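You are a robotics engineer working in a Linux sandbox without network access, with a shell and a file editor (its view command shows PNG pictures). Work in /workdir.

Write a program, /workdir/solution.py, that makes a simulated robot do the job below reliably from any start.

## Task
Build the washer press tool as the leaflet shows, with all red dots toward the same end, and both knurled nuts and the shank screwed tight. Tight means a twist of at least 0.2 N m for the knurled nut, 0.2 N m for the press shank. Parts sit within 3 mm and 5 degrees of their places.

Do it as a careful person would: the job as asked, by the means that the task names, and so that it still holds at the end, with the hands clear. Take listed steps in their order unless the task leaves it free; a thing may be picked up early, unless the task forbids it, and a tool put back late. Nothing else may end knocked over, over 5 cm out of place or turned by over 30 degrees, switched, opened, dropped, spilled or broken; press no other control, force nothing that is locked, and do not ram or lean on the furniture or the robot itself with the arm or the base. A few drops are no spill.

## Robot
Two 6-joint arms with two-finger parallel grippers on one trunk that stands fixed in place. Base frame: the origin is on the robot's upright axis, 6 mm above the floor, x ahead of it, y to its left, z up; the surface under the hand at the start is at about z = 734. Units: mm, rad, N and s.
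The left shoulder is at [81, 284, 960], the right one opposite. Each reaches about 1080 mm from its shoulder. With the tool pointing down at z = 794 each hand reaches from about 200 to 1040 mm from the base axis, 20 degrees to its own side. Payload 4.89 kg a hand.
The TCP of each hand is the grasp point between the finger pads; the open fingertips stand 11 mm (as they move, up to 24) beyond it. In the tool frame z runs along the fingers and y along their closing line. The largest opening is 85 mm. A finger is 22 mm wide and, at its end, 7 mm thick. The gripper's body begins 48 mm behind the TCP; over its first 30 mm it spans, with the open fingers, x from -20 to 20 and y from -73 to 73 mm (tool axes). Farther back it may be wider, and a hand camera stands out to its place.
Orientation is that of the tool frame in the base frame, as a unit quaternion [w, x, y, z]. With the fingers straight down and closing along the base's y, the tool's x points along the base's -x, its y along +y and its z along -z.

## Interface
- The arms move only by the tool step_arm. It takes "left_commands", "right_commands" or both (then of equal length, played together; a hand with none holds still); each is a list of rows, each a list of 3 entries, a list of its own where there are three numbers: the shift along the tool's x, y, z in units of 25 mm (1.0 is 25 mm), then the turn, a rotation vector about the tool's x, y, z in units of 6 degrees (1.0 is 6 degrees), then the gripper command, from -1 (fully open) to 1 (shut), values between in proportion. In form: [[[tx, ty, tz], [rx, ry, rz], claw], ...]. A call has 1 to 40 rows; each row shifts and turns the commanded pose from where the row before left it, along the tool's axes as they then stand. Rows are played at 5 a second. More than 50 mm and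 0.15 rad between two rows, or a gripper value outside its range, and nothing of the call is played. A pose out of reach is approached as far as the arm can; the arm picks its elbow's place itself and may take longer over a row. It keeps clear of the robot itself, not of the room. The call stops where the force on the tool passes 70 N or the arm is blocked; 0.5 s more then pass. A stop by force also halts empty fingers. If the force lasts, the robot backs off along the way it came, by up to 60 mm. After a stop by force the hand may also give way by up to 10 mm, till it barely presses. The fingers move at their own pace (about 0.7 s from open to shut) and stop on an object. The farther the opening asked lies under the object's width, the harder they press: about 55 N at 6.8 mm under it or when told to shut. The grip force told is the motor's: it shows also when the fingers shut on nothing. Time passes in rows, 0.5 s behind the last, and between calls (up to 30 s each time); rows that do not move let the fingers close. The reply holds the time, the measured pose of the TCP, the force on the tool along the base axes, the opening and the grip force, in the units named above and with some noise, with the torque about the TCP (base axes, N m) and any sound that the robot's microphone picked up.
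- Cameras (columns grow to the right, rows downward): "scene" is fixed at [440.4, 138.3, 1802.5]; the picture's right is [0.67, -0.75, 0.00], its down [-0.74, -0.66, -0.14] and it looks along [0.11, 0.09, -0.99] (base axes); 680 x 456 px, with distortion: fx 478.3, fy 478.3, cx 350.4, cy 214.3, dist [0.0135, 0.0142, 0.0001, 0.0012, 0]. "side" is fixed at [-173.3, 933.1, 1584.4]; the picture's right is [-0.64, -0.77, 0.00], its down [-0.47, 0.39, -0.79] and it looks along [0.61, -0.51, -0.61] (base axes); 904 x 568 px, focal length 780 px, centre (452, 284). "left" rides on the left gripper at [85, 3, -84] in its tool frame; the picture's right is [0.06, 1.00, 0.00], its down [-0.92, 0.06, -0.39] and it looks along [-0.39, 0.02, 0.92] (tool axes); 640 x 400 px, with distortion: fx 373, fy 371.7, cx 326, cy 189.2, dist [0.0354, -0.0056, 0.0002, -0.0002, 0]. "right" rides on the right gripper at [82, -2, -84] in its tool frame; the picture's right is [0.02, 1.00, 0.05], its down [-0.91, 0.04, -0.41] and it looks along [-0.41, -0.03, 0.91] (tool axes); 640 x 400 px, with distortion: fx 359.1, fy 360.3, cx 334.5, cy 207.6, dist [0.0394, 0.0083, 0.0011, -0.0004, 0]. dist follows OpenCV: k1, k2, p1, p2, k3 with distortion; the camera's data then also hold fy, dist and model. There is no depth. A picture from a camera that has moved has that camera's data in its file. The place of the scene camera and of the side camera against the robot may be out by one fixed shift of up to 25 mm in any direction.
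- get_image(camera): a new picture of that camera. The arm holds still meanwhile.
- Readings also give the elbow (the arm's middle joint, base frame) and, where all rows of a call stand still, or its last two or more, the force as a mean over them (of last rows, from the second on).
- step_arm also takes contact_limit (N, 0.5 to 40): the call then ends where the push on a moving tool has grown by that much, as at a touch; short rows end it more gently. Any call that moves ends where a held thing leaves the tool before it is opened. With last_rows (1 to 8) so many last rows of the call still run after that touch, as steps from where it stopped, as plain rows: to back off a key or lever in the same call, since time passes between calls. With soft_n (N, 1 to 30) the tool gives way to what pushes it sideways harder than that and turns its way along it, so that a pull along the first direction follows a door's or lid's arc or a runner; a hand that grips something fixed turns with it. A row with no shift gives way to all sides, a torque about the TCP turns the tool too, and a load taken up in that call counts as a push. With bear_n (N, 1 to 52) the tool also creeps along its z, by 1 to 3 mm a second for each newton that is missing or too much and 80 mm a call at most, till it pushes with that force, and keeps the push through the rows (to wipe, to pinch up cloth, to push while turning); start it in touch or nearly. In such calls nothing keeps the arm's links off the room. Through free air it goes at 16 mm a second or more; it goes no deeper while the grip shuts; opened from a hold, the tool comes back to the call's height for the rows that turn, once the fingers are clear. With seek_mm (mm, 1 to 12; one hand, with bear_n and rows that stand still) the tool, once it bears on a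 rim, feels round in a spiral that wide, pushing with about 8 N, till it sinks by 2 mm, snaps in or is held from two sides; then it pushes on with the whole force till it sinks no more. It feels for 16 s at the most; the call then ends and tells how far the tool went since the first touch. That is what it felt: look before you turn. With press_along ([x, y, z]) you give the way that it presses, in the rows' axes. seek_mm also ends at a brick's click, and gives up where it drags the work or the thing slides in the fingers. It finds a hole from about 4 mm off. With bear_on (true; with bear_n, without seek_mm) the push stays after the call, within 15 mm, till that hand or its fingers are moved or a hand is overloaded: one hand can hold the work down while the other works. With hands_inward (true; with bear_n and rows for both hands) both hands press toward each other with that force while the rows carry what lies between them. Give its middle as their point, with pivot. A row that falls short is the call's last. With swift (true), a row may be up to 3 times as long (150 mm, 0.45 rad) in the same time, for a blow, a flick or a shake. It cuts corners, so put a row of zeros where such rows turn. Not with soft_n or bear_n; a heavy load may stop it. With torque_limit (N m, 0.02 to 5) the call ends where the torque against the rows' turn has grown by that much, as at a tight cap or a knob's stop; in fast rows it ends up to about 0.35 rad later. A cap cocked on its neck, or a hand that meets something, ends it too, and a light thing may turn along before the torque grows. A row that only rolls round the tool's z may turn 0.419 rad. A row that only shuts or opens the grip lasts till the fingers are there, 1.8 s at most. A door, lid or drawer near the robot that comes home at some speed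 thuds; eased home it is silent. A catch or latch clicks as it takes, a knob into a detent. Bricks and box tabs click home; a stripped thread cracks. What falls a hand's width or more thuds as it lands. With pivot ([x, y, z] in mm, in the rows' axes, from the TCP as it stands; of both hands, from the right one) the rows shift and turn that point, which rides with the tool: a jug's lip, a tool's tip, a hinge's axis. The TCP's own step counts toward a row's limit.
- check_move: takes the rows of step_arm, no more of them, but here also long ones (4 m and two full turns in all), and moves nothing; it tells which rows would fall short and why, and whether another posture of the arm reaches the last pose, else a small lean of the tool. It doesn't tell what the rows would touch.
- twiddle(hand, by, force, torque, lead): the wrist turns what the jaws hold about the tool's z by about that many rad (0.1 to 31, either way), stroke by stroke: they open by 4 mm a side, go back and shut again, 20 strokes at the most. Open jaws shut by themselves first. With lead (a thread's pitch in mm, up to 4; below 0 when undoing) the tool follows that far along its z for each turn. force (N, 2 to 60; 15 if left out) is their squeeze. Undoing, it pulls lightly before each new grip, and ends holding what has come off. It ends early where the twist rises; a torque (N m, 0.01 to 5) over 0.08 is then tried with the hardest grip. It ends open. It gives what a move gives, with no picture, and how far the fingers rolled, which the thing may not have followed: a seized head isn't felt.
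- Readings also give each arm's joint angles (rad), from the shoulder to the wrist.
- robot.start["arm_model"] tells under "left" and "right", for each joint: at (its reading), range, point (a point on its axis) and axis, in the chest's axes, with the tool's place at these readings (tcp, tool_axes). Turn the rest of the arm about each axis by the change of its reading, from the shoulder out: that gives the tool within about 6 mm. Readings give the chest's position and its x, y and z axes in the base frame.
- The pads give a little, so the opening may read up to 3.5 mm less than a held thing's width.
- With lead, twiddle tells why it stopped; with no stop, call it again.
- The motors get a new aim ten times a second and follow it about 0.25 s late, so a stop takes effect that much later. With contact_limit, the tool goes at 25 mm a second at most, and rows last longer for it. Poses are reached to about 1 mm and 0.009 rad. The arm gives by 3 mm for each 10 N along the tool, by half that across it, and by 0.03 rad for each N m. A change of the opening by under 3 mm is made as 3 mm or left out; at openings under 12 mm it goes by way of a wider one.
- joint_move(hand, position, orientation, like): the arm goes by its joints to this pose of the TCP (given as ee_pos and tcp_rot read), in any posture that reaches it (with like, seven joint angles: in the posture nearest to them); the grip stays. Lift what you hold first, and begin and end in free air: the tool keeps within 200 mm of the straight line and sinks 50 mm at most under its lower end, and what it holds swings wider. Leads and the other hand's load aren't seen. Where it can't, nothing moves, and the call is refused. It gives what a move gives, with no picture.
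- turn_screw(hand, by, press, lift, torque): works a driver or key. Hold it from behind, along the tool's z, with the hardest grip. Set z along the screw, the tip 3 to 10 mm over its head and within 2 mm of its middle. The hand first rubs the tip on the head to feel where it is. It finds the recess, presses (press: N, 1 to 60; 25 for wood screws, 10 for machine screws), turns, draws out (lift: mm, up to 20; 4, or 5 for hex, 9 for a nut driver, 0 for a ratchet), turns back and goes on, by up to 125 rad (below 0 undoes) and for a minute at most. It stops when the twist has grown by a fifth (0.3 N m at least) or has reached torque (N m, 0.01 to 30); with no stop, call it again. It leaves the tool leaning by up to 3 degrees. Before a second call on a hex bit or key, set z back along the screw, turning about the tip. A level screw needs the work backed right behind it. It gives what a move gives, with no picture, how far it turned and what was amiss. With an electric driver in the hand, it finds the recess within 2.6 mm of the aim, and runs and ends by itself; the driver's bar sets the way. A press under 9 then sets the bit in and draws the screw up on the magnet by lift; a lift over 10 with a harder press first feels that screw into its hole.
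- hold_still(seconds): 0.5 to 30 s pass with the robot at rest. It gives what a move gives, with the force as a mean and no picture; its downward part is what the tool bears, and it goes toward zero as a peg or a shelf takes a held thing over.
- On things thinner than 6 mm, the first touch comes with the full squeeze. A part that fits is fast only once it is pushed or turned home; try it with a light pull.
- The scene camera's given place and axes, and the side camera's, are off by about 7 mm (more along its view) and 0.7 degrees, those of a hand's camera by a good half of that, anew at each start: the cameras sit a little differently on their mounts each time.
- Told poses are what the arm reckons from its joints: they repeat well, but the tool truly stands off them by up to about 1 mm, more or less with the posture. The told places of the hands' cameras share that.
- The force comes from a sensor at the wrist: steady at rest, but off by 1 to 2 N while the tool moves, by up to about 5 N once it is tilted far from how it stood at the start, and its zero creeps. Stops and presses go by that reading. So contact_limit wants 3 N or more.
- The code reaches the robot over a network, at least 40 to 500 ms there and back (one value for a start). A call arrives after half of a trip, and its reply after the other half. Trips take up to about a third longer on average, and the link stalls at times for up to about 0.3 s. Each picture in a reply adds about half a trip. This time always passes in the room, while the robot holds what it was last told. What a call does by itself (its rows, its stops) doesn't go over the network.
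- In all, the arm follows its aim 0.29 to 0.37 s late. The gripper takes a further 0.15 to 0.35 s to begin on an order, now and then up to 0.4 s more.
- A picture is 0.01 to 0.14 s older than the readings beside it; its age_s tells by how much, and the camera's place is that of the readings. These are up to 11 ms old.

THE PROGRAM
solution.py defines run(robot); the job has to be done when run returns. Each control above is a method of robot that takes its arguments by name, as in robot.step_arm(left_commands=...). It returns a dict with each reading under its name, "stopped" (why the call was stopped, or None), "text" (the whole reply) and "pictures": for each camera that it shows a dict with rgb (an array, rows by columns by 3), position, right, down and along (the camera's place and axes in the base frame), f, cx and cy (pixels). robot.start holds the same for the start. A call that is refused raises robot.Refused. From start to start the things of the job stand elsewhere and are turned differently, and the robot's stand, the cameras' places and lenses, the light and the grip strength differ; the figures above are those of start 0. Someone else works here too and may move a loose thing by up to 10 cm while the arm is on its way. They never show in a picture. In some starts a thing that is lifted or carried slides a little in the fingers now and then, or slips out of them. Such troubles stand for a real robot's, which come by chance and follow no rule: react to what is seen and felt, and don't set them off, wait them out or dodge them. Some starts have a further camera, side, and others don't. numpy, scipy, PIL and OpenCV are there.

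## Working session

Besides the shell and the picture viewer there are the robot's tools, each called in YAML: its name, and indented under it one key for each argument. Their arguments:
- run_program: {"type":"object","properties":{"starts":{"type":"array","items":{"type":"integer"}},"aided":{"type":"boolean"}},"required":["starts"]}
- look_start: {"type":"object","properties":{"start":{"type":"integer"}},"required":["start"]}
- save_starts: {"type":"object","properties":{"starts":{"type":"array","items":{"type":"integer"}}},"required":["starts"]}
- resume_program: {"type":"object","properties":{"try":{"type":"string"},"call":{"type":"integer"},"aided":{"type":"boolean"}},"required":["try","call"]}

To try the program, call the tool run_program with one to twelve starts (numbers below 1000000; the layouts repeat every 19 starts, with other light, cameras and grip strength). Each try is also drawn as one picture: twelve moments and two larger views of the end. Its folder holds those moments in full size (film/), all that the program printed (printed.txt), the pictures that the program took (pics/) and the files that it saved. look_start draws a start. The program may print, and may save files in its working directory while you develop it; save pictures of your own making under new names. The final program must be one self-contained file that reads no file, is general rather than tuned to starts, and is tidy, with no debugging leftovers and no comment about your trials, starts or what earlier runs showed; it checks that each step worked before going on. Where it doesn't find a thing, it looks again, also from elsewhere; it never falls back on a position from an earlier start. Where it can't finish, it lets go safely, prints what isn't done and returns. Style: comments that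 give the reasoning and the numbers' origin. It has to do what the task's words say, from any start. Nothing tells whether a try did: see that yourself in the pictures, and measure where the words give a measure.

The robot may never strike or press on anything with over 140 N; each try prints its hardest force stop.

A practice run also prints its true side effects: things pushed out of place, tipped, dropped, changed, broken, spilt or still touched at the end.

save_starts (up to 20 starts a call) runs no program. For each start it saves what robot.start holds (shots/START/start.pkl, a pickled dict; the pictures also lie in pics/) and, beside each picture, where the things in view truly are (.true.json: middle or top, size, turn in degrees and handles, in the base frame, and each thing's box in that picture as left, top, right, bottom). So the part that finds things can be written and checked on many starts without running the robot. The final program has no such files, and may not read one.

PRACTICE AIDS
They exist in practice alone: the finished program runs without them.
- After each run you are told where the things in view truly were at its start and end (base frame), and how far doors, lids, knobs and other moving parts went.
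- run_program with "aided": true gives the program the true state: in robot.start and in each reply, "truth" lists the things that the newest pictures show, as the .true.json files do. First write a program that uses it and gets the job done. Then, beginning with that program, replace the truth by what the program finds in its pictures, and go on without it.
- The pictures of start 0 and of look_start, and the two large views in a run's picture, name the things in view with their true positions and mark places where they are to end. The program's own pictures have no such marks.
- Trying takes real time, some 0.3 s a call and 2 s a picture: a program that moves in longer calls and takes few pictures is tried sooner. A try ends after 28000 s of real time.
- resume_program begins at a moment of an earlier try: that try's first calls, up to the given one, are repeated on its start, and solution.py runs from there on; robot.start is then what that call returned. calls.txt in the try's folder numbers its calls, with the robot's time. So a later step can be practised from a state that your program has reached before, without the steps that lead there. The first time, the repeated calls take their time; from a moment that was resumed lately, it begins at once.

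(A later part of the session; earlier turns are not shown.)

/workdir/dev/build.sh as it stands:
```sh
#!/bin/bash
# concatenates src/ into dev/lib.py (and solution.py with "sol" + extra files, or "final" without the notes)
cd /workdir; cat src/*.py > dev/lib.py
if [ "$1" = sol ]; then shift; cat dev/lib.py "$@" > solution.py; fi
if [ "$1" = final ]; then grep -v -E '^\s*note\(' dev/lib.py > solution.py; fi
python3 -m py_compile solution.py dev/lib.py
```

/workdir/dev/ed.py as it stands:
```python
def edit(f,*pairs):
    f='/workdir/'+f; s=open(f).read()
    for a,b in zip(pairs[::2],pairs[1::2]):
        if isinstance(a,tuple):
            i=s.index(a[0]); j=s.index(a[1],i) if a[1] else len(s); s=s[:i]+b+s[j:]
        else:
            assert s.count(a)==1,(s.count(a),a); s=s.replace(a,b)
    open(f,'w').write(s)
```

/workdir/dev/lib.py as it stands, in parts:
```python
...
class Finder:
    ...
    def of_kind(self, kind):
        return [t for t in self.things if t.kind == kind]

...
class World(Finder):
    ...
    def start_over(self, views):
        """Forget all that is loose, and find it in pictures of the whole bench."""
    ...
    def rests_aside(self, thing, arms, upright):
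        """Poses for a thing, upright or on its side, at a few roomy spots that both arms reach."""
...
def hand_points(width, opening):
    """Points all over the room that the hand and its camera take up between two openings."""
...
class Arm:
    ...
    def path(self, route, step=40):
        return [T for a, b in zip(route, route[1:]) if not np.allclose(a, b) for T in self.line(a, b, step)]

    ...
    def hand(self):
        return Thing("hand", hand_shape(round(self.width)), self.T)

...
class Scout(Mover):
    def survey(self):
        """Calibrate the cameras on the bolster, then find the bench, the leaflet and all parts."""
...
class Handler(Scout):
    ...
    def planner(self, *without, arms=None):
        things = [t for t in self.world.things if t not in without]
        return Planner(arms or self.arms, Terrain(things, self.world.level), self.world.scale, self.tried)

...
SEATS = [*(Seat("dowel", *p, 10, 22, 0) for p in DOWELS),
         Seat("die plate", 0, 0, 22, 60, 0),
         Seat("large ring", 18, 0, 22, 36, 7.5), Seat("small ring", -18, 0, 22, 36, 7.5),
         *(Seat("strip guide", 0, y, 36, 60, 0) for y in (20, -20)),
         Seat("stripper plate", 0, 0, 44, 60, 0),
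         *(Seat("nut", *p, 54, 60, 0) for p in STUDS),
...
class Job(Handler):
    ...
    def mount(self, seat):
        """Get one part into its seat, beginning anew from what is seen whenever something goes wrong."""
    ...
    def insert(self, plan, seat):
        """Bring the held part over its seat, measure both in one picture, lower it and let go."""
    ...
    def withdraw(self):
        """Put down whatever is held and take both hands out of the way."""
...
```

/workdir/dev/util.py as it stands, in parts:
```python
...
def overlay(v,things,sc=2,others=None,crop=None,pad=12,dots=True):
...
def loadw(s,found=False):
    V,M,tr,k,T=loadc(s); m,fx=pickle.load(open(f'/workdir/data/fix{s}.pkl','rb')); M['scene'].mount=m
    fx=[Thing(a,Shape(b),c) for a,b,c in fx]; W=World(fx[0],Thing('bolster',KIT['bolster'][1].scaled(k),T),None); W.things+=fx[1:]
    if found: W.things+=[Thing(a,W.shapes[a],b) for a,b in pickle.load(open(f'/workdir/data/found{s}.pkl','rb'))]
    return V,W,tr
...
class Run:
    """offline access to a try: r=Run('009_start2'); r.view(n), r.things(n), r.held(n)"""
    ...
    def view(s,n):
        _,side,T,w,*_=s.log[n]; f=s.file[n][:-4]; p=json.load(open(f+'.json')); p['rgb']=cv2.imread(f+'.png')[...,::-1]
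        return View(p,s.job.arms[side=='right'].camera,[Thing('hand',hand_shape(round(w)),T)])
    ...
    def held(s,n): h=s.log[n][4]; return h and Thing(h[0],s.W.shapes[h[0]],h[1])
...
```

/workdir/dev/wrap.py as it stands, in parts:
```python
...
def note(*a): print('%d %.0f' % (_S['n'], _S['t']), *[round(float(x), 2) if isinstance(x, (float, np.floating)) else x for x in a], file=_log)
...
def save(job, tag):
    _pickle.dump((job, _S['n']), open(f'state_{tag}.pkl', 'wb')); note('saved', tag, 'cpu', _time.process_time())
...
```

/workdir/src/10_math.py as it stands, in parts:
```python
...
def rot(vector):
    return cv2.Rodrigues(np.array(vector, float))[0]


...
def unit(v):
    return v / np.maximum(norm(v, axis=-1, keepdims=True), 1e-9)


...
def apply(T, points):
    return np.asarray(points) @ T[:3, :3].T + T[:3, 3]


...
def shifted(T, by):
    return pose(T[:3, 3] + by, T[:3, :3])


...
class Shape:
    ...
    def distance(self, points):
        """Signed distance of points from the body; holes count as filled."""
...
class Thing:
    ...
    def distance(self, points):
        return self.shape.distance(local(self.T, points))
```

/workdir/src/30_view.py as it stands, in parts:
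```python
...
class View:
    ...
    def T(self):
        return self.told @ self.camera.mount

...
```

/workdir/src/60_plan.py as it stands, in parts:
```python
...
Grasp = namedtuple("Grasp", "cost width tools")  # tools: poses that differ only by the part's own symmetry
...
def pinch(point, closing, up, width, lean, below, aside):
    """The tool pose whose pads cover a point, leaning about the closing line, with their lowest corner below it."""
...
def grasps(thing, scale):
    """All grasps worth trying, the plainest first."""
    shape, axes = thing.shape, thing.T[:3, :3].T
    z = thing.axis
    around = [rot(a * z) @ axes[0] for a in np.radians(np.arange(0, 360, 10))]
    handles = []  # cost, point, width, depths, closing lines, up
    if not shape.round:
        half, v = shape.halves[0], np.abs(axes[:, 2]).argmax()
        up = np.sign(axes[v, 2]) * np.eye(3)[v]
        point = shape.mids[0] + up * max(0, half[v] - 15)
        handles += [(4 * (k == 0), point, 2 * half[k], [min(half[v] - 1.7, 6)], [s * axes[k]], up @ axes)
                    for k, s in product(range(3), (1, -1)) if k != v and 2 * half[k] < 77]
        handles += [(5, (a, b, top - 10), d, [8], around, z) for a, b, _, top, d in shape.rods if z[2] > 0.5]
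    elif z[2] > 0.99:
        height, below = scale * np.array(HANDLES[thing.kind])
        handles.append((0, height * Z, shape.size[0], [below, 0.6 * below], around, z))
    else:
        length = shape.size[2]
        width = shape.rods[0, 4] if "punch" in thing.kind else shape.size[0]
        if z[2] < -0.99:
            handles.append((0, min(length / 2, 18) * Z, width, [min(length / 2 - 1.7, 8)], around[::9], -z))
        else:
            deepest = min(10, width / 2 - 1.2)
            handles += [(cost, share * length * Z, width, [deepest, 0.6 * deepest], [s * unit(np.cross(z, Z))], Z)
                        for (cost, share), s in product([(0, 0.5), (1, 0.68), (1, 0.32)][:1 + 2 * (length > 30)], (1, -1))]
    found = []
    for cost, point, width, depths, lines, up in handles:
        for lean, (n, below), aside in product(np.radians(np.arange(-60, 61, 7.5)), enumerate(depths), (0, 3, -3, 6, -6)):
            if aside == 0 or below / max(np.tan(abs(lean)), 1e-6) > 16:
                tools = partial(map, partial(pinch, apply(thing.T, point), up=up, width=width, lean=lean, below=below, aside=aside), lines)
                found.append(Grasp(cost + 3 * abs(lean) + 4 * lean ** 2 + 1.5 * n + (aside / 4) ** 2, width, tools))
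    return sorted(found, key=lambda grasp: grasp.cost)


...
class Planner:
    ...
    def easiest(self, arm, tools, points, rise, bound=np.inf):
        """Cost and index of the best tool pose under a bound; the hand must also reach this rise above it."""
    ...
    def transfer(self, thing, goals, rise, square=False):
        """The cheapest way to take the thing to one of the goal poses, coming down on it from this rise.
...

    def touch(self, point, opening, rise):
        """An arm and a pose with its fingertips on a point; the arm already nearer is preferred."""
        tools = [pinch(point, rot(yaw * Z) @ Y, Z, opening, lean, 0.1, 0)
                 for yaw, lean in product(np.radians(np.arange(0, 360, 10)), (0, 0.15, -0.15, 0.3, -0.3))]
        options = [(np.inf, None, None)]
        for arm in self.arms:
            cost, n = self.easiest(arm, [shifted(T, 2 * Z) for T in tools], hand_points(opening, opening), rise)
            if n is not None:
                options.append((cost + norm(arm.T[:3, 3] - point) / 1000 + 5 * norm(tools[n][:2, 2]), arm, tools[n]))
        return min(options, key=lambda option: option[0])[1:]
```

View /workdir/dev/a.jpg

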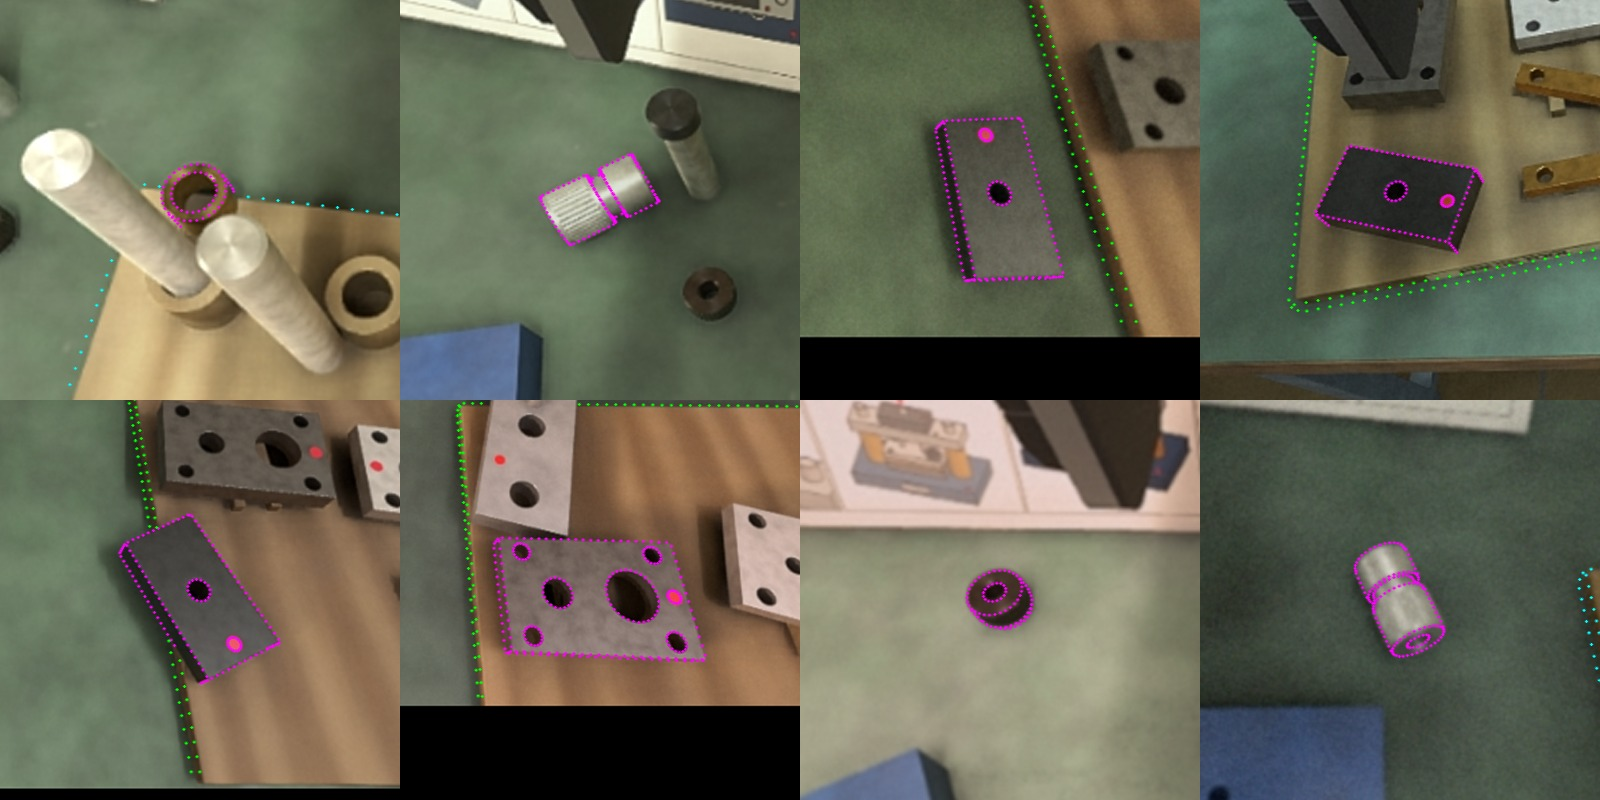

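```bash
cd /workdir && python3 - <<'E'
import sys; sys.path.insert(0,'/workdir/dev')
from ed import edit
edit('src/60_plan.py',
"handles = []  # cost, point, width, depths, closing lines, up","handles = []  # cost, point, width, how far the pads may reach below the point, closing lines, up",
"[min(half[v] - 1.7, 6)], [s","min(half[v] - 1.7, 6), [s",
"d, [8], around","d, 8, around",
"[below, 0.6 * below], around","below, around",
"[min(length / 2 - 1.7, 8)], around[::9], -z))","min(length / 2 - 1.7, 8), around, -z))",
"[deepest, 0.6 * deepest], [s * unit(np.cross(z, Z))], Z)","deepest, [s * unit(np.cross(z, Z))], Z)",
('    found = []\n    for cost, point','    return sorted(found'),'''            if abs(z[2]) < 0.2 and 30 < length < 77:
                handles += [(2, length / 2 * Z, length, deepest, [s * z], unit(Z - z * z[2])) for s in (1, -1)]
    found, asides = [], [0, 3, -3, 6, -6] + [10, -10, 14, -14] * (not shape.round)
    for cost, point, width, deepest, lines, up in handles:
        for lean, depth, aside in product(np.radians(np.arange(-60, 61, 7.5)), (1, 0.6), asides):
            # Off their middle the pads must still cover a pin, which they don't when they lean far.
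            if aside == 0 or abs(np.tan(lean)) < depth * deepest / 16 and (abs(aside) < 7 or len(lines) == 1):
                tool = partial(pinch, apply(thing.T, point), up=up, width=width, lean=lean, below=depth * deepest, aside=aside)
                found.append(Grasp(cost + 3 * abs(lean) + 4 * lean ** 2 + 4 * (1 - depth) + abs(aside) / 3, width,
                                   partial(map, tool, lines)))
''',
"5 * norm(tools[n][:2, 2]), arm","0, arm",
('    def touch(self',None),'''    def touch(self, point, opening, rise):
        """An arm and a pose with its fingertips on a point: upright if possible, and with the nearer hand."""
        for lean, arm in product((0, 0.15, 0.3), sorted(self.arms, key=lambda arm: norm(arm.T[:3, 3] - point))):
            tools = [pinch(point, rot(yaw * Z) @ Y, Z, opening, s * lean, 0.1, 0)
                     for yaw, s in product(np.radians(np.arange(0, 360, 10)), (1, -1))]
            n = self.easiest(arm, [shifted(T, 2 * Z) for T in tools], hand_points(opening, opening), rise)[1]
            if n is not None:
                return arm, tools[n]
        return None, None


''')
E
dev/build.sh; cat > dev/t9.py <<'E'
from util import *
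V,W,tr=loadw(17,True); J=Job(FakeRobot); J.world=W
views=[v for v in V if v.tag=='survey']; keep=W.things; W.find=lambda *a:0; W.start_over(views); W.things=keep
for t in W.of_kind('nut'):
    print(t.centre,[(o.kind,o.distance(t.centre).round()) for o in W.things if o.distance(t.centre)<90])
    p=J.planner(t).transfer(t,W.rests_aside(t,J.arms,True),30); print(p and p.cost)
E
cd dev; export OMP_NUM_THREADS=1; (timeout 250 python3 t8.py 1 3 6 7 > o1.txt 2>&1 &) ; timeout 250 python3 t8.py 8 17 18 > o2.txt 2>&1; python3 t9.py; cat o1.txt o2.txt
```

```text
[1021.98 -121.27  752.01] [('bolster', np.float64(72.0)), ('leaflet', np.float64(43.0)), ('nut', np.float64(-3.0))]
5.233423061568464
[ 951.3  -228.18  751.82] [('board', np.float64(14.0)), ('nut', np.float64(-3.0)), ('pillar', np.float64(58.0)), ('shank', np.float64(72.0))]
None
1 18s  large ring:X aside:X aside:X large ring:X aside:X aside:X large ring:X aside:X aside:X spring:r2.5/0 large punch:r2.6/15 shank:X aside:X aside:r4.3/15[ 681. -132.] shank:X aside:r8.1/30[661.  13.]
3 6s  shank:X aside:r8.7/38[ 591. -108.]
6 8s  punch plate:l10.5/12 shank:X aside:r7.0/38[ 552. -111.]
7 9s  spring:l3.0/15 small punch:r2.7/8 shank:X aside:X aside:r1.1/8[614. 180.] shank:X aside:l8.7/30[634. -15.]
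8 13s  PULL [-41.45  17.52   0.  ] 1.60>0.58 [] r0.7/7 press-dowel:-0.99 die plate:l5.2/0 small ring:r2.6/8 nut:X aside:r2.5/15[732.  48.] spring:r2.7/8 spring:r4.5/22 small punch:r4.8/23 shank:X aside:X aside:r4.1/0[732.  48.] shank:X aside:r7.8/30[687. -92.]
17 19s  PULL [-18.42  -7.79   0.  ] 0.97>0.42 [] r0.6/7 nut:X aside:r5.2/30[694. 109.] nut:X aside:X aside:X nut:X aside:X aside:X nut:X aside:X aside:X spring:r2.5/8 punch plate:X aside:l8.5/23[779. 439.] shank:X aside:r9.3/30[699.  69.]
18 10s  dowel:r3.3/0 spring:r2.5/8 spring:r3.4/22 small punch:r2.9/7 shank:X aside:r8.5/30[675.   4.]
```

```bash
cd /workdir && cat > dev/x.py <<'E'
RESUME=None
LAST=3
def script(job):
    try:
        if not RESUME: job.survey(); save(job,'s')
        for n,seat in enumerate(SEATS[:LAST]):
            if seat not in job.world.built: job.mount(seat); save(job,n)
        note('DONE'); print('done')
    except Mishap as e: note('GAVE UP',e); print('gave up',e)
    job.withdraw()
E
dev/build.sh sol dev/wrap.py dev/x.py
```

```text
(no output)
```

run_program:
  starts: [8]

```text
start 8: the program ran to its end; ended at 2739 s after 1263 calls; force stops 0; side effects: none; picture: runs/012_start8/film.png
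truly, at the start (base frame, mm): press tool bolster middle [885.0, 30.0, 778.0], turned -85.0 degrees; die plate middle [852.0, 413.0, 774.0], turned -85.0 degrees; stripper plate middle [877.0, 290.0, 772.0], turned -100.0 degrees; punch plate middle [971.0, 434.0, 781.0], turned 171.0 degrees; backing plate middle [700.0, 149.0, 754.0], turned -149.0 degrees; locating dowel middle [720.0, -184.0, 782.0], turned 44.0 degrees; small die ring middle [935.0, -380.0, 753.0], turned -4.0 degrees; strip guide middle [790.0, 294.0, 771.0], turned -85.0 degrees; guide pillar middle [918.0, -170.0, 815.0], turned 47.0 degrees; urethane spring middle [742.0, -73.0, 777.0], turned 152.0 degrees; small punch middle [860.0, -296.0, 790.0], turned -95.0 degrees; locating dowel middle [728.0, -236.0, 782.0], turned 37.0 degrees; large die ring middle [698.0, -236.0, 766.0], turned 95.0 degrees; strip guide middle [738.0, 290.0, 771.0], turned -85.0 degrees; guide pillar middle [913.0, -206.0, 815.0], turned -123.0 degrees; urethane spring middle [841.0, -227.0, 789.0], turned 93.0 degrees
truly, at the end (base frame, mm): press tool bolster middle [854.0, 39.0, 778.0], turned -101.0 degrees; die plate middle [852.0, 413.0, 774.0], turned -85.0 degrees; stripper plate middle [877.0, 290.0, 772.0], turned -100.0 degrees; punch plate middle [971.0, 434.0, 781.0], turned 171.0 degrees; backing plate middle [700.0, 149.0, 754.0], turned -149.0 degrees; locating dowel middle [868.0, 1.0, 780.0], turned 52.0 degrees; small die ring middle [935.0, -380.0, 753.0], turned -4.0 degrees; strip guide middle [790.0, 294.0, 771.0], turned -85.0 degrees; guide pillar middle [918.0, -170.0, 815.0], turned 47.0 degrees; urethane spring middle [687.0, 3.0, 777.0], turned 167.0 degrees; small punch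 middle [860.0, -296.0, 790.0], turned -95.0 degrees; locating dowel middle [860.0, 87.0, 773.0], turned 120.0 degrees; large die ring middle [698.0, -236.0, 766.0], turned 95.0 degrees; strip guide middle [738.0, 290.0, 771.0], turned -85.0 degrees; guide pillar middle [913.0, -206.0, 815.0], turned -123.0 degrees; urethane spring middle [888.0, -181.0, 789.0], turned 93.0 degrees
gave up no dowel is in sight
```

```bash
cd /workdir; cut -c1-200 runs/012_start8/log.txt
```

```text
89 144 bolster [ 0.62 -0.47  1.08] -0.23 0.57
89 144 sweep: missing []
89 144 saved s cpu 33.59
93 183 bolster [ 0.08 -0.05 -0.34] 0.25 0.78
93 183 pull [-41.45  17.52   0.  ] 1.62 0.59 []
99 200 last look [-0.68  0.63 -0.78] 0.7
101 205 gripped -0.26 [-1.7  1.2  2.2]
108 222 bolster [ 4.62 -5.04 -0.69] -4.52 0.68
113 238 measure dowel [ 0.9  -0.61  0.44] [0.54]
113 238 take dowel left cost 0.74 at [ 719.65 -184.65  783.07] tilt 0.0 lean 7.5
117 244 last look [ 0.56 -0.36 -0.01] 0.43
119 249 gripped -0.26 [ 0.6  0.  -0.1]
120 249 load [ 5.39 -0.47 53.  ] bias [ 2.71 -0.12 -0.07] 0.34
123 255 load now [-1.34  0.22 -0.24] -3.77 0.47
123 255 SLID
123 255 bolster [ 0.65 -0.32  0.37] 0.02 0.76
126 259 above [-0.65  0.08 16.3 ] entry 12.38 [ 0.2  0.  -0.5]
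127 262 touch [-0.77  0.16 12.4 ]
128 264 pushed [-0.58  0.28 12.4 ] [-0.13  0.05] [ 0.7  1.  13.1]
132 270 end [-0.48 -0.06 12.4 ] [ 0.6 -0.1  0.6]
134 272 load now [ 0.21 -0.01 -0.62] -0.08 0.48
134 272 bolster [-0.14  0.08  0.25] -0.02 0.72
137 276 above [-0.4  -0.07 15.73] entry 12.38 [ 0.6  0.3 -0.5]
138 279 touch [-0.18 -0.11 12.03]
139 281 pushed [-0.13  0.1  12.03] [-0.09 -0.14] [ 0.9 -1.2 14.2]
143 287 end [-0.19 -0.62 12.13] [-0.1 -0.4  0.6]
145 288 load now [-0.34  0.1  -1.37] -0.59 0.47
145 288 bolster [0.24 0.04 0.14] -0.0 0.73
148 293 above [-0.61  0.52 16.33] entry 12.38 [ 0.3 -0.3 -0.6]
149 296 touch [-0.27  0.28 11.93]
150 298 pushed [-0.38  0.38 11.93] [ 0.3  -0.05] [ 1.3 -0.4 14.3]
154 304 end [-0.43  0.25 11.93] [0.  0.2 0.9]
156 305 load now [ 0.11 -0.29 -0.38] -0.22 0.48
156 305 bolster [-0.06 -0.21 -0.3 ] -0.01 0.73
159 310 above [-0.21 -1.15 15.8 ] entry 12.38 [ 0.5  0.  -0.4]
160 312 touch [-0.46 -1.5  12.4 ]
161 315 pushed [-0.38 -1.22 12.4 ] [0.12 0.19] [-0.7 -1.2 15. ]
164 319 end [-0.22 -2.06 12.5 ] [1.2 0.5 2.7]
166 321 load now [-0.11 -0.25 -0.75] -0.63 0.48
166 321 bolster [-0.06 -0.11  0.06] 0.01 0.72
169 325 above [-1.14 -1.   15.89] entry 12.38 [ 0.2 -0.2 -0.2]
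170 328 touch [ 0.06  0.08 10.69]
171 331 pushed [0.18 0.31 9.89] [-0.26  0.19] [ 1.1  0.1 13.5]
175 336 end [0.09 0.29 9.89] [ 0.6 -0.2  0.6]
177 338 load now [-1.47  0.47 -0.7 ] -2.23 0.47
177 338 SLID
177 338 bolster [-0.1   0.28  0.09] 0.0 0.72
180 343 above [ 0.49 -0.96 15.5 ] entry 12.38 [ 0.6  0.3 -0.1]
181 345 touch [ 0.21 -1.11 13.  ]
182 348 pushed [ 0.34 -0.85 13.  ] [ 0.31 -0.22] [ 0.7 -0.8 12.8]
186 353 end [ 0.7  -1.44 12.91] [ 0.5 -0.1  2.8]
188 355 load now [ 0.17 -0.09 -0.94] -0.59 0.48
188 355 bolster [ 0.11 -0.13  0.06] -0.0 0.72
191 359 above [ 0.01  0.76 16.04] entry 12.38 [ 0.6 -0.1 -0.4]
192 362 touch [-0.06  0.55 11.84]
193 364 pushed [-0.1   0.32 10.24] [ 0.13 -0.08] [-1.1  1.8 15.1]
197 370 end [-0.07  0.12 10.15] [0.2 0.1 0.7]
199 372 load now [-1.15  0.19 -0.53] -2.14 0.47
199 372 bolster [-0.63 -0.12 -0.06] -0.9 0.73
202 376 above [-0.44 -2.91 15.94] entry 12.38 [ 0.7  0.1 -0.2]
203 379 touch [-0.28 -2.68 13.04]
204 381 pushed [-0.26 -2.06 13.04] [-0.07 -0.03] [ 0.8 -0.5 12.9]
207 386 end [-1.03 -2.71 13.04] [0.2 0.1 2.5]
208 387 MISHAP the dowel did not go into its seat
210 391 load now [-0.82  0.25 -0.79] -3.03 0.47
210 391 SLID
213 396 set down dowel [732.6   50.88 772.93] [-0.79 -0.18  2.42]
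220 409 measure dowel [-1.25  0.14 -1.93] [0.59]
220 409 take dowel left cost 0.74 at [731.35  51.02 771.  ] tilt 0.0 lean 7.5
225 416 last look [ 0.06 -0.24 -0.03] 0.5
227 421 gripped -0.26 [0.8 0.2 0. ]
228 421 load [ 4.3   0.09 52.24] bias [-0.06  0.02  0.21] 0.44
231 427 load now [-1.12 -0.3   1.97] 1.03 0.5
231 427 SLID
231 427 bolster [-0.14  0.06 -0.01] -0.02 0.76
234 432 above [ 0.12 -0.24 16.01] entry 12.38 [ 1.1 -0.1 -0.4]
235 435 touch [0.19 0.9  9.75]
236 437 pushed [0.26 1.64 8.11] [-0.87  0.26] [-0.2  0.2 14.9]
240 443 end [0.15 1.62 8.05] [0.3 0.  0.1]
245 454 press [-0.3  -0.13  8.58]
246 456 press [ 2.6  -1.23  3.28]
247 458 pressed [ 2.1  -1.03 -2.12] [ 2.6 -2.1 49.6]
254 473 bolster [ 0.34 -0.05 -0.04] -0.02 0.76
254 473 measure dowel [-0.7   0.48  0.32] [0.56 0.56 0.56 0.42 0.42]
254 473 SEATED dowel [-0.7   0.48  0.32] [ 0.01 -0.    0.01] 0.56
254 473 saved 0 cpu 37.7
260 490 measure dowel [ 0.19 -0.08  0.23] [0.54]
260 490 take dowel right cost 1.13 at [ 727.01 -236.04  782.86] tilt 0.0 lean 7.5
263 494 last look [-0.23 -0.24  0.01] 0.4
265 499 gripped -0.26 [0.2 0.6 1.9]
266 499 load [ 4.75 -0.26 52.08] bias [ 1.84 -0.03  1.05] 0.39
269 506 load now [-2.77  0.46  2.65] -2.77 0.44
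269 506 SLID
269 506 bolster [-0.58  0.42 -0.92] -0.03 0.63
272 510 above [ 0.59 -0.5  16.9 ] entry 12.38 [-0.2  0.3  0.4]
273 514 touch [ 0.22 -0.16 10.4 ]
274 516 pushed [-0.3   0.37 10.33] [-0.58 -0.13] [-0.6 -0.6 13.1]
277 520 end [-0.01 -0.42 10.39] [ 0.4 -0.1  1.3]
279 522 load now [-1.59  0.28  0.97] 1.29 0.49
279 522 SLID
279 522 bolster [-0.01  0.12  0.2 ] -0.08 0.61
281 525 above [ 0.33  0.09 16.14] entry 12.38 [-0.3  0.2  1.3]
282 528 touch [ 0.3  -0.13  9.56]
283 531 pushed [0.04 0.25 9.49] [-0.48 -0.03] [ 0.5 -0.5 10.6]
286 535 end [ 0.36 -0.42  9.56] [ 0.4 -0.1  2.8]
293 557 pressed [ 0.72  0.47 -4.68] [0.5 0.1 0.4]
299 567 bolster [ 0.71 -0.68  0.8 ] 0.06 0.69
299 567 measure dowel [ 0.23  0.95 -1.57] [0.13 0.12 0.1  0.1  0.19]
299 567 SEATED dowel [ 1.74  0.66 14.45] [ 0.01 -0.   -0.02] 0.19
299 567 measure dowel [0.19 1.43 3.55] [0.17]
299 567 MISHAP the dowel is not in its seat
311 587 bolster [0.02 0.18 0.11] 0.01 0.76
311 587 searched near [842.69  75.79 795.96] missing ['dowel']
321 620 close look [756.69 -91.21 746.77] ['dowel']
330 645 close look [837.69 286.79 759.15] ['dowel']
338 667 close look [747.69 237.29 759.15] ['dowel']
346 689 close look [797.19 237.29 746.77] ['dowel']
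354 711 close look [914.19 286.79 759.15] ['dowel']
363 736 close look [ 680.19 -140.71  759.15] ['dowel']
412 799 bolster [-1.25  0.31 -0.7 ] 0.01 0.55
412 799 sweep: missing ['dowel']
420 847 close look [842.91 299.76 759.15] ['dowel']
428 868 close look [703.41 236.76 746.77] ['dowel']
437 892 close look [ 901.41 -150.24  759.15] ['dowel']
446 916 close look [694.41 448.26 759.15] ['dowel']
454 934 close look [572.91 592.26 746.77] ['dowel']
463 957 close look [ 680.91 -177.24  746.77] ['dowel']
463 957 MISHAP no dowel is in sight
512 1021 bolster [ 0.02  0.04 -0.13] -0.05 0.56
512 1021 sweep: missing []
516 1060 measure spring [ 1.03 -0.23  0.11] [0.73]
516 1060 take spring left cost 0.02 at [742.72 -73.25 777.56] tilt 0.0 lean 0.0
521 1067 last look [ 0.11 -0.22 -0.11] 0.59
523 1072 gripped -0.16 [ 0.   0.1 -0.2]
524 1072 load [-0.79 -0.64 62.79] bias [ 0.27 -0.06 -0.84] 0.61
527 1079 load now [-0.01 -0.14 -0.05] -0.14 0.62
530 1085 set down spring [732.51  52.62 777.76] [-0.15 -0.39  0.04]
537 1098 measure dowel [ 0.05 -0.48 -0.56] [0.03]
537 1098 MISHAP the dowel is no longer where it was
551 1127 bolster [0.08 0.02 0.04] 0.08 0.74
551 1127 measure nut [-0.83 -0.08  0.37] [0.71 0.53]
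551 1127 measure spring [-1.63  0.96 -0.59] [0.78]
551 1127 searched near [730.89 -68.8  770.5 ] missing ['dowel']
560 1156 close look [608.89 133.2  746.77] ['dowel']
569 1178 close look [ 901.39 -145.8   759.15] ['dowel']
577 1198 close look [ 860.89 -244.8   759.15] ['dowel']
585 1220 close look [ 685.39 -177.3   759.15] ['dowel']
593 1240 close look [ 950.89 -114.3   759.15] ['dowel']
602 1264 close look [658.39  43.2  746.77] ['dowel']
652 1333 bolster [-0.12  0.06 -0.17] -0.09 0.56
652 1333 sweep: missing ['dowel']
660 1380 close look [843.12 299.27 759.15] ['dowel']
668 1402 close look [712.62 231.77 746.77] ['dowel']
676 1422 close look [573.12 591.77 746.77] ['dowel']
684 1440 close look [694.62 456.77 746.77] ['dowel']
693 1463 close look [ 901.62 -150.73  759.15] ['dowel']
701 1484 close look [ 681.12 -177.73  746.77] ['dowel']
701 1484 MISHAP no dowel is in sight
750 1549 bolster [ 0.04 -0.1   0.09] 0.07 0.56
750 1549 sweep: missing ['dowel']
758 1596 close look [842.14 295.76 759.15] ['dowel']
766 1617 close look [693.64 448.76 759.15] ['dowel']
774 1638 close look [707.14 232.76 746.77] ['dowel']
783 1662 close look [ 900.64 -149.74  759.15] ['dowel']
791 1682 close look [ 864.64 -235.24  759.15] ['dowel']
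800 1704 close look [572.14 592.76 746.77] ['dowel']
800 1704 MISHAP no dowel is in sight
850 1772 bolster [-0.08 -0.03  0.17] -0.01 0.57
850 1772 found dowel [ 847.33 -217.13  782.89] [0. 0. 1.] 0.5
850 1772 sweep: missing []
855 1813 measure spring [-0.48  0.27  0.82] [0.68]
855 1813 take spring right cost 0.1 at [ 840.31 -227.35  790.04] tilt 0.0 lean 0.0
860 1819 last look [-0.15  0.27  0.  ] 0.08
860 1819 MISHAP the spring has moved
865 1835 measure spring [ 0.08 -0.3   3.41] [0.05]
865 1835 MISHAP the spring is no longer where it was
877 1856 measure large punch [-0.01 -0.03 -0.23] [0.66]
877 1856 measure pillar [-0.   -0.01 -0.13] [0.59]
877 1856 measure large ring [ 0.19 -0.22  0.24] [0.68]
877 1856 measure pillar [-0.2  -0.25 -0.33] [0.62]
877 1856 measure small punch [ 0.12 -0.36 -0.15] [0.6]
877 1856 measure dowel [-0.39 -0.51 -0.12] [0.04]
877 1856 measure shank [0.13 0.31 0.06] [0.63 0.44]
877 1856 found spring [ 886.98 -180.66  789.36] [-0. -0.  1.] 0.71
877 1856 searched near [ 840.31 -227.35  790.04] missing ['dowel']
885 1879 close look [ 902.81 -146.85  759.15] ['dowel']
893 1901 close look [ 686.81 -178.35  759.15] ['dowel']
901 1922 close look [ 965.81 -137.85  746.77] ['dowel']
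909 1944 close look [ 695.81 -263.85  746.77] ['dowel']
917 1964 close look [ 880.31 -205.35  759.15] ['dowel']
925 1986 close look [ 704.81 -317.85  746.77] ['dowel']
974 2049 bolster [ 0.22  0.16 -0.2 ] -0.04 0.56
974 2049 sweep: missing ['dowel']
982 2096 close look [842.62 294.77 759.15] ['dowel']
991 2121 close look [ 896.62 -141.73  759.15] ['dowel']
1000 2144 close look [572.62 591.77 746.77] ['dowel']
1008 2162 close look [694.12 447.77 759.15] ['dowel']
1017 2186 close look [ 680.62 -177.73  746.77] ['dowel']
1026 2211 close look [707.62 231.77 746.77] ['dowel']
1026 2211 MISHAP no dowel is in sight
1076 2281 bolster [-0.11 -0.14  0.25] 0.02 0.57
1076 2281 sweep: missing []
1080 2318 measure spring [ 0.31  0.27 -0.3 ] [0.74]
1080 2318 take spring left cost 0.01 at [732.23  53.42 777.46] tilt 0.0 lean 0.0
1083 2322 last look [-0.11 -0.21 -0.12] 0.63
1085 2327 gripped -0.16 [0.  0.2 1. ]
1086 2327 load [ 0.19 -0.58 62.8 ] bias [ 0.46 -0.06 -1.42] 0.59
1089 2332 load now [-0.12 -0.12 -0.04] -0.07 0.6
1092 2338 set down spring [688.27   1.98 777.55] [ 0.06 -0.19 -0.17]
1099 2349 measure dowel [ 0.33  0.19 -0.42] [0.02]
1099 2349 MISHAP the dowel is no longer where it was
1111 2369 bolster [ 1.3  -0.27  0.86] 0.01 0.74
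1111 2369 measure backing plate [-0.23  0.17 -0.76] [0.76]
1111 2369 measure nut [0.19 0.14 0.39] [0.77 0.52]
1111 2369 measure spring [-0.32  0.23  0.29] [0.75]
1111 2369 searched near [720.6   57.81 770.45] missing ['dowel']
1119 2392 close look [837.1  286.81 759.15] ['dowel']
1127 2413 close look [702.1  228.31 759.15] ['dowel']
1136 2437 close look [ 679.6  -145.19  746.77] ['dowel']
1144 2460 close look [ 733.6  -167.69  759.15] ['dowel']
1153 2485 close look [796.6  228.31 759.15] ['dowel']
1161 2506 close look [702.1  282.31 759.15] ['dowel']
1211 2575 bolster [-0.99  0.37 -1.01] -0.13 0.6
1211 2575 sweep: missing ['dowel']
1219 2622 close look [843.33 298.57 759.15] ['dowel']
1227 2644 close look [690.33 451.57 759.15] ['dowel']
1235 2663 close look [708.33 231.07 746.77] ['dowel']
1244 2687 close look [ 897.33 -151.43  759.15] ['dowel']
1253 2710 close look [573.33 591.07 746.77] ['dowel']
1262 2732 close look [ 681.33 -178.43  746.77] ['dowel']
1262 2732 MISHAP no dowel is in sight
1262 2732 GAVE UP no dowel is in sight
1263 2739 saved end cpu 561.77
```

```bash
cd /workdir && cat > dev/t9.py <<'E'
from util import *
r=Run('012_start8'); ims=[]
for n in (120,123,145,177,210,228,231,266,269,279):
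    v=r.view(n); h=r.held(n)
    for d in (False,True): 
        im=overlay(v,[h],crop=300,pad=25,dots=d)[::-1,::-1][:,70:230].copy(); cv2.putText(im,str(n),(5,20),0,.6,(0,0,255),2); ims.append(im)
a=np.vstack([np.hstack(ims[:10]),np.hstack(ims[10:])])
b=np.hstack([cv2.resize(overlay(r.view(n),[],1)[::-1,::-1],(533,333)) for n in (297,299,311)]); b=np.pad(b,((0,0),(0,1),(0,0)))
cv2.imwrite('a.jpg',np.vstack([a,b]),[1,92])
E
cd dev; OMP_NUM_THREADS=1 timeout 200 python3 t9.py
```

```text
(no output)
```

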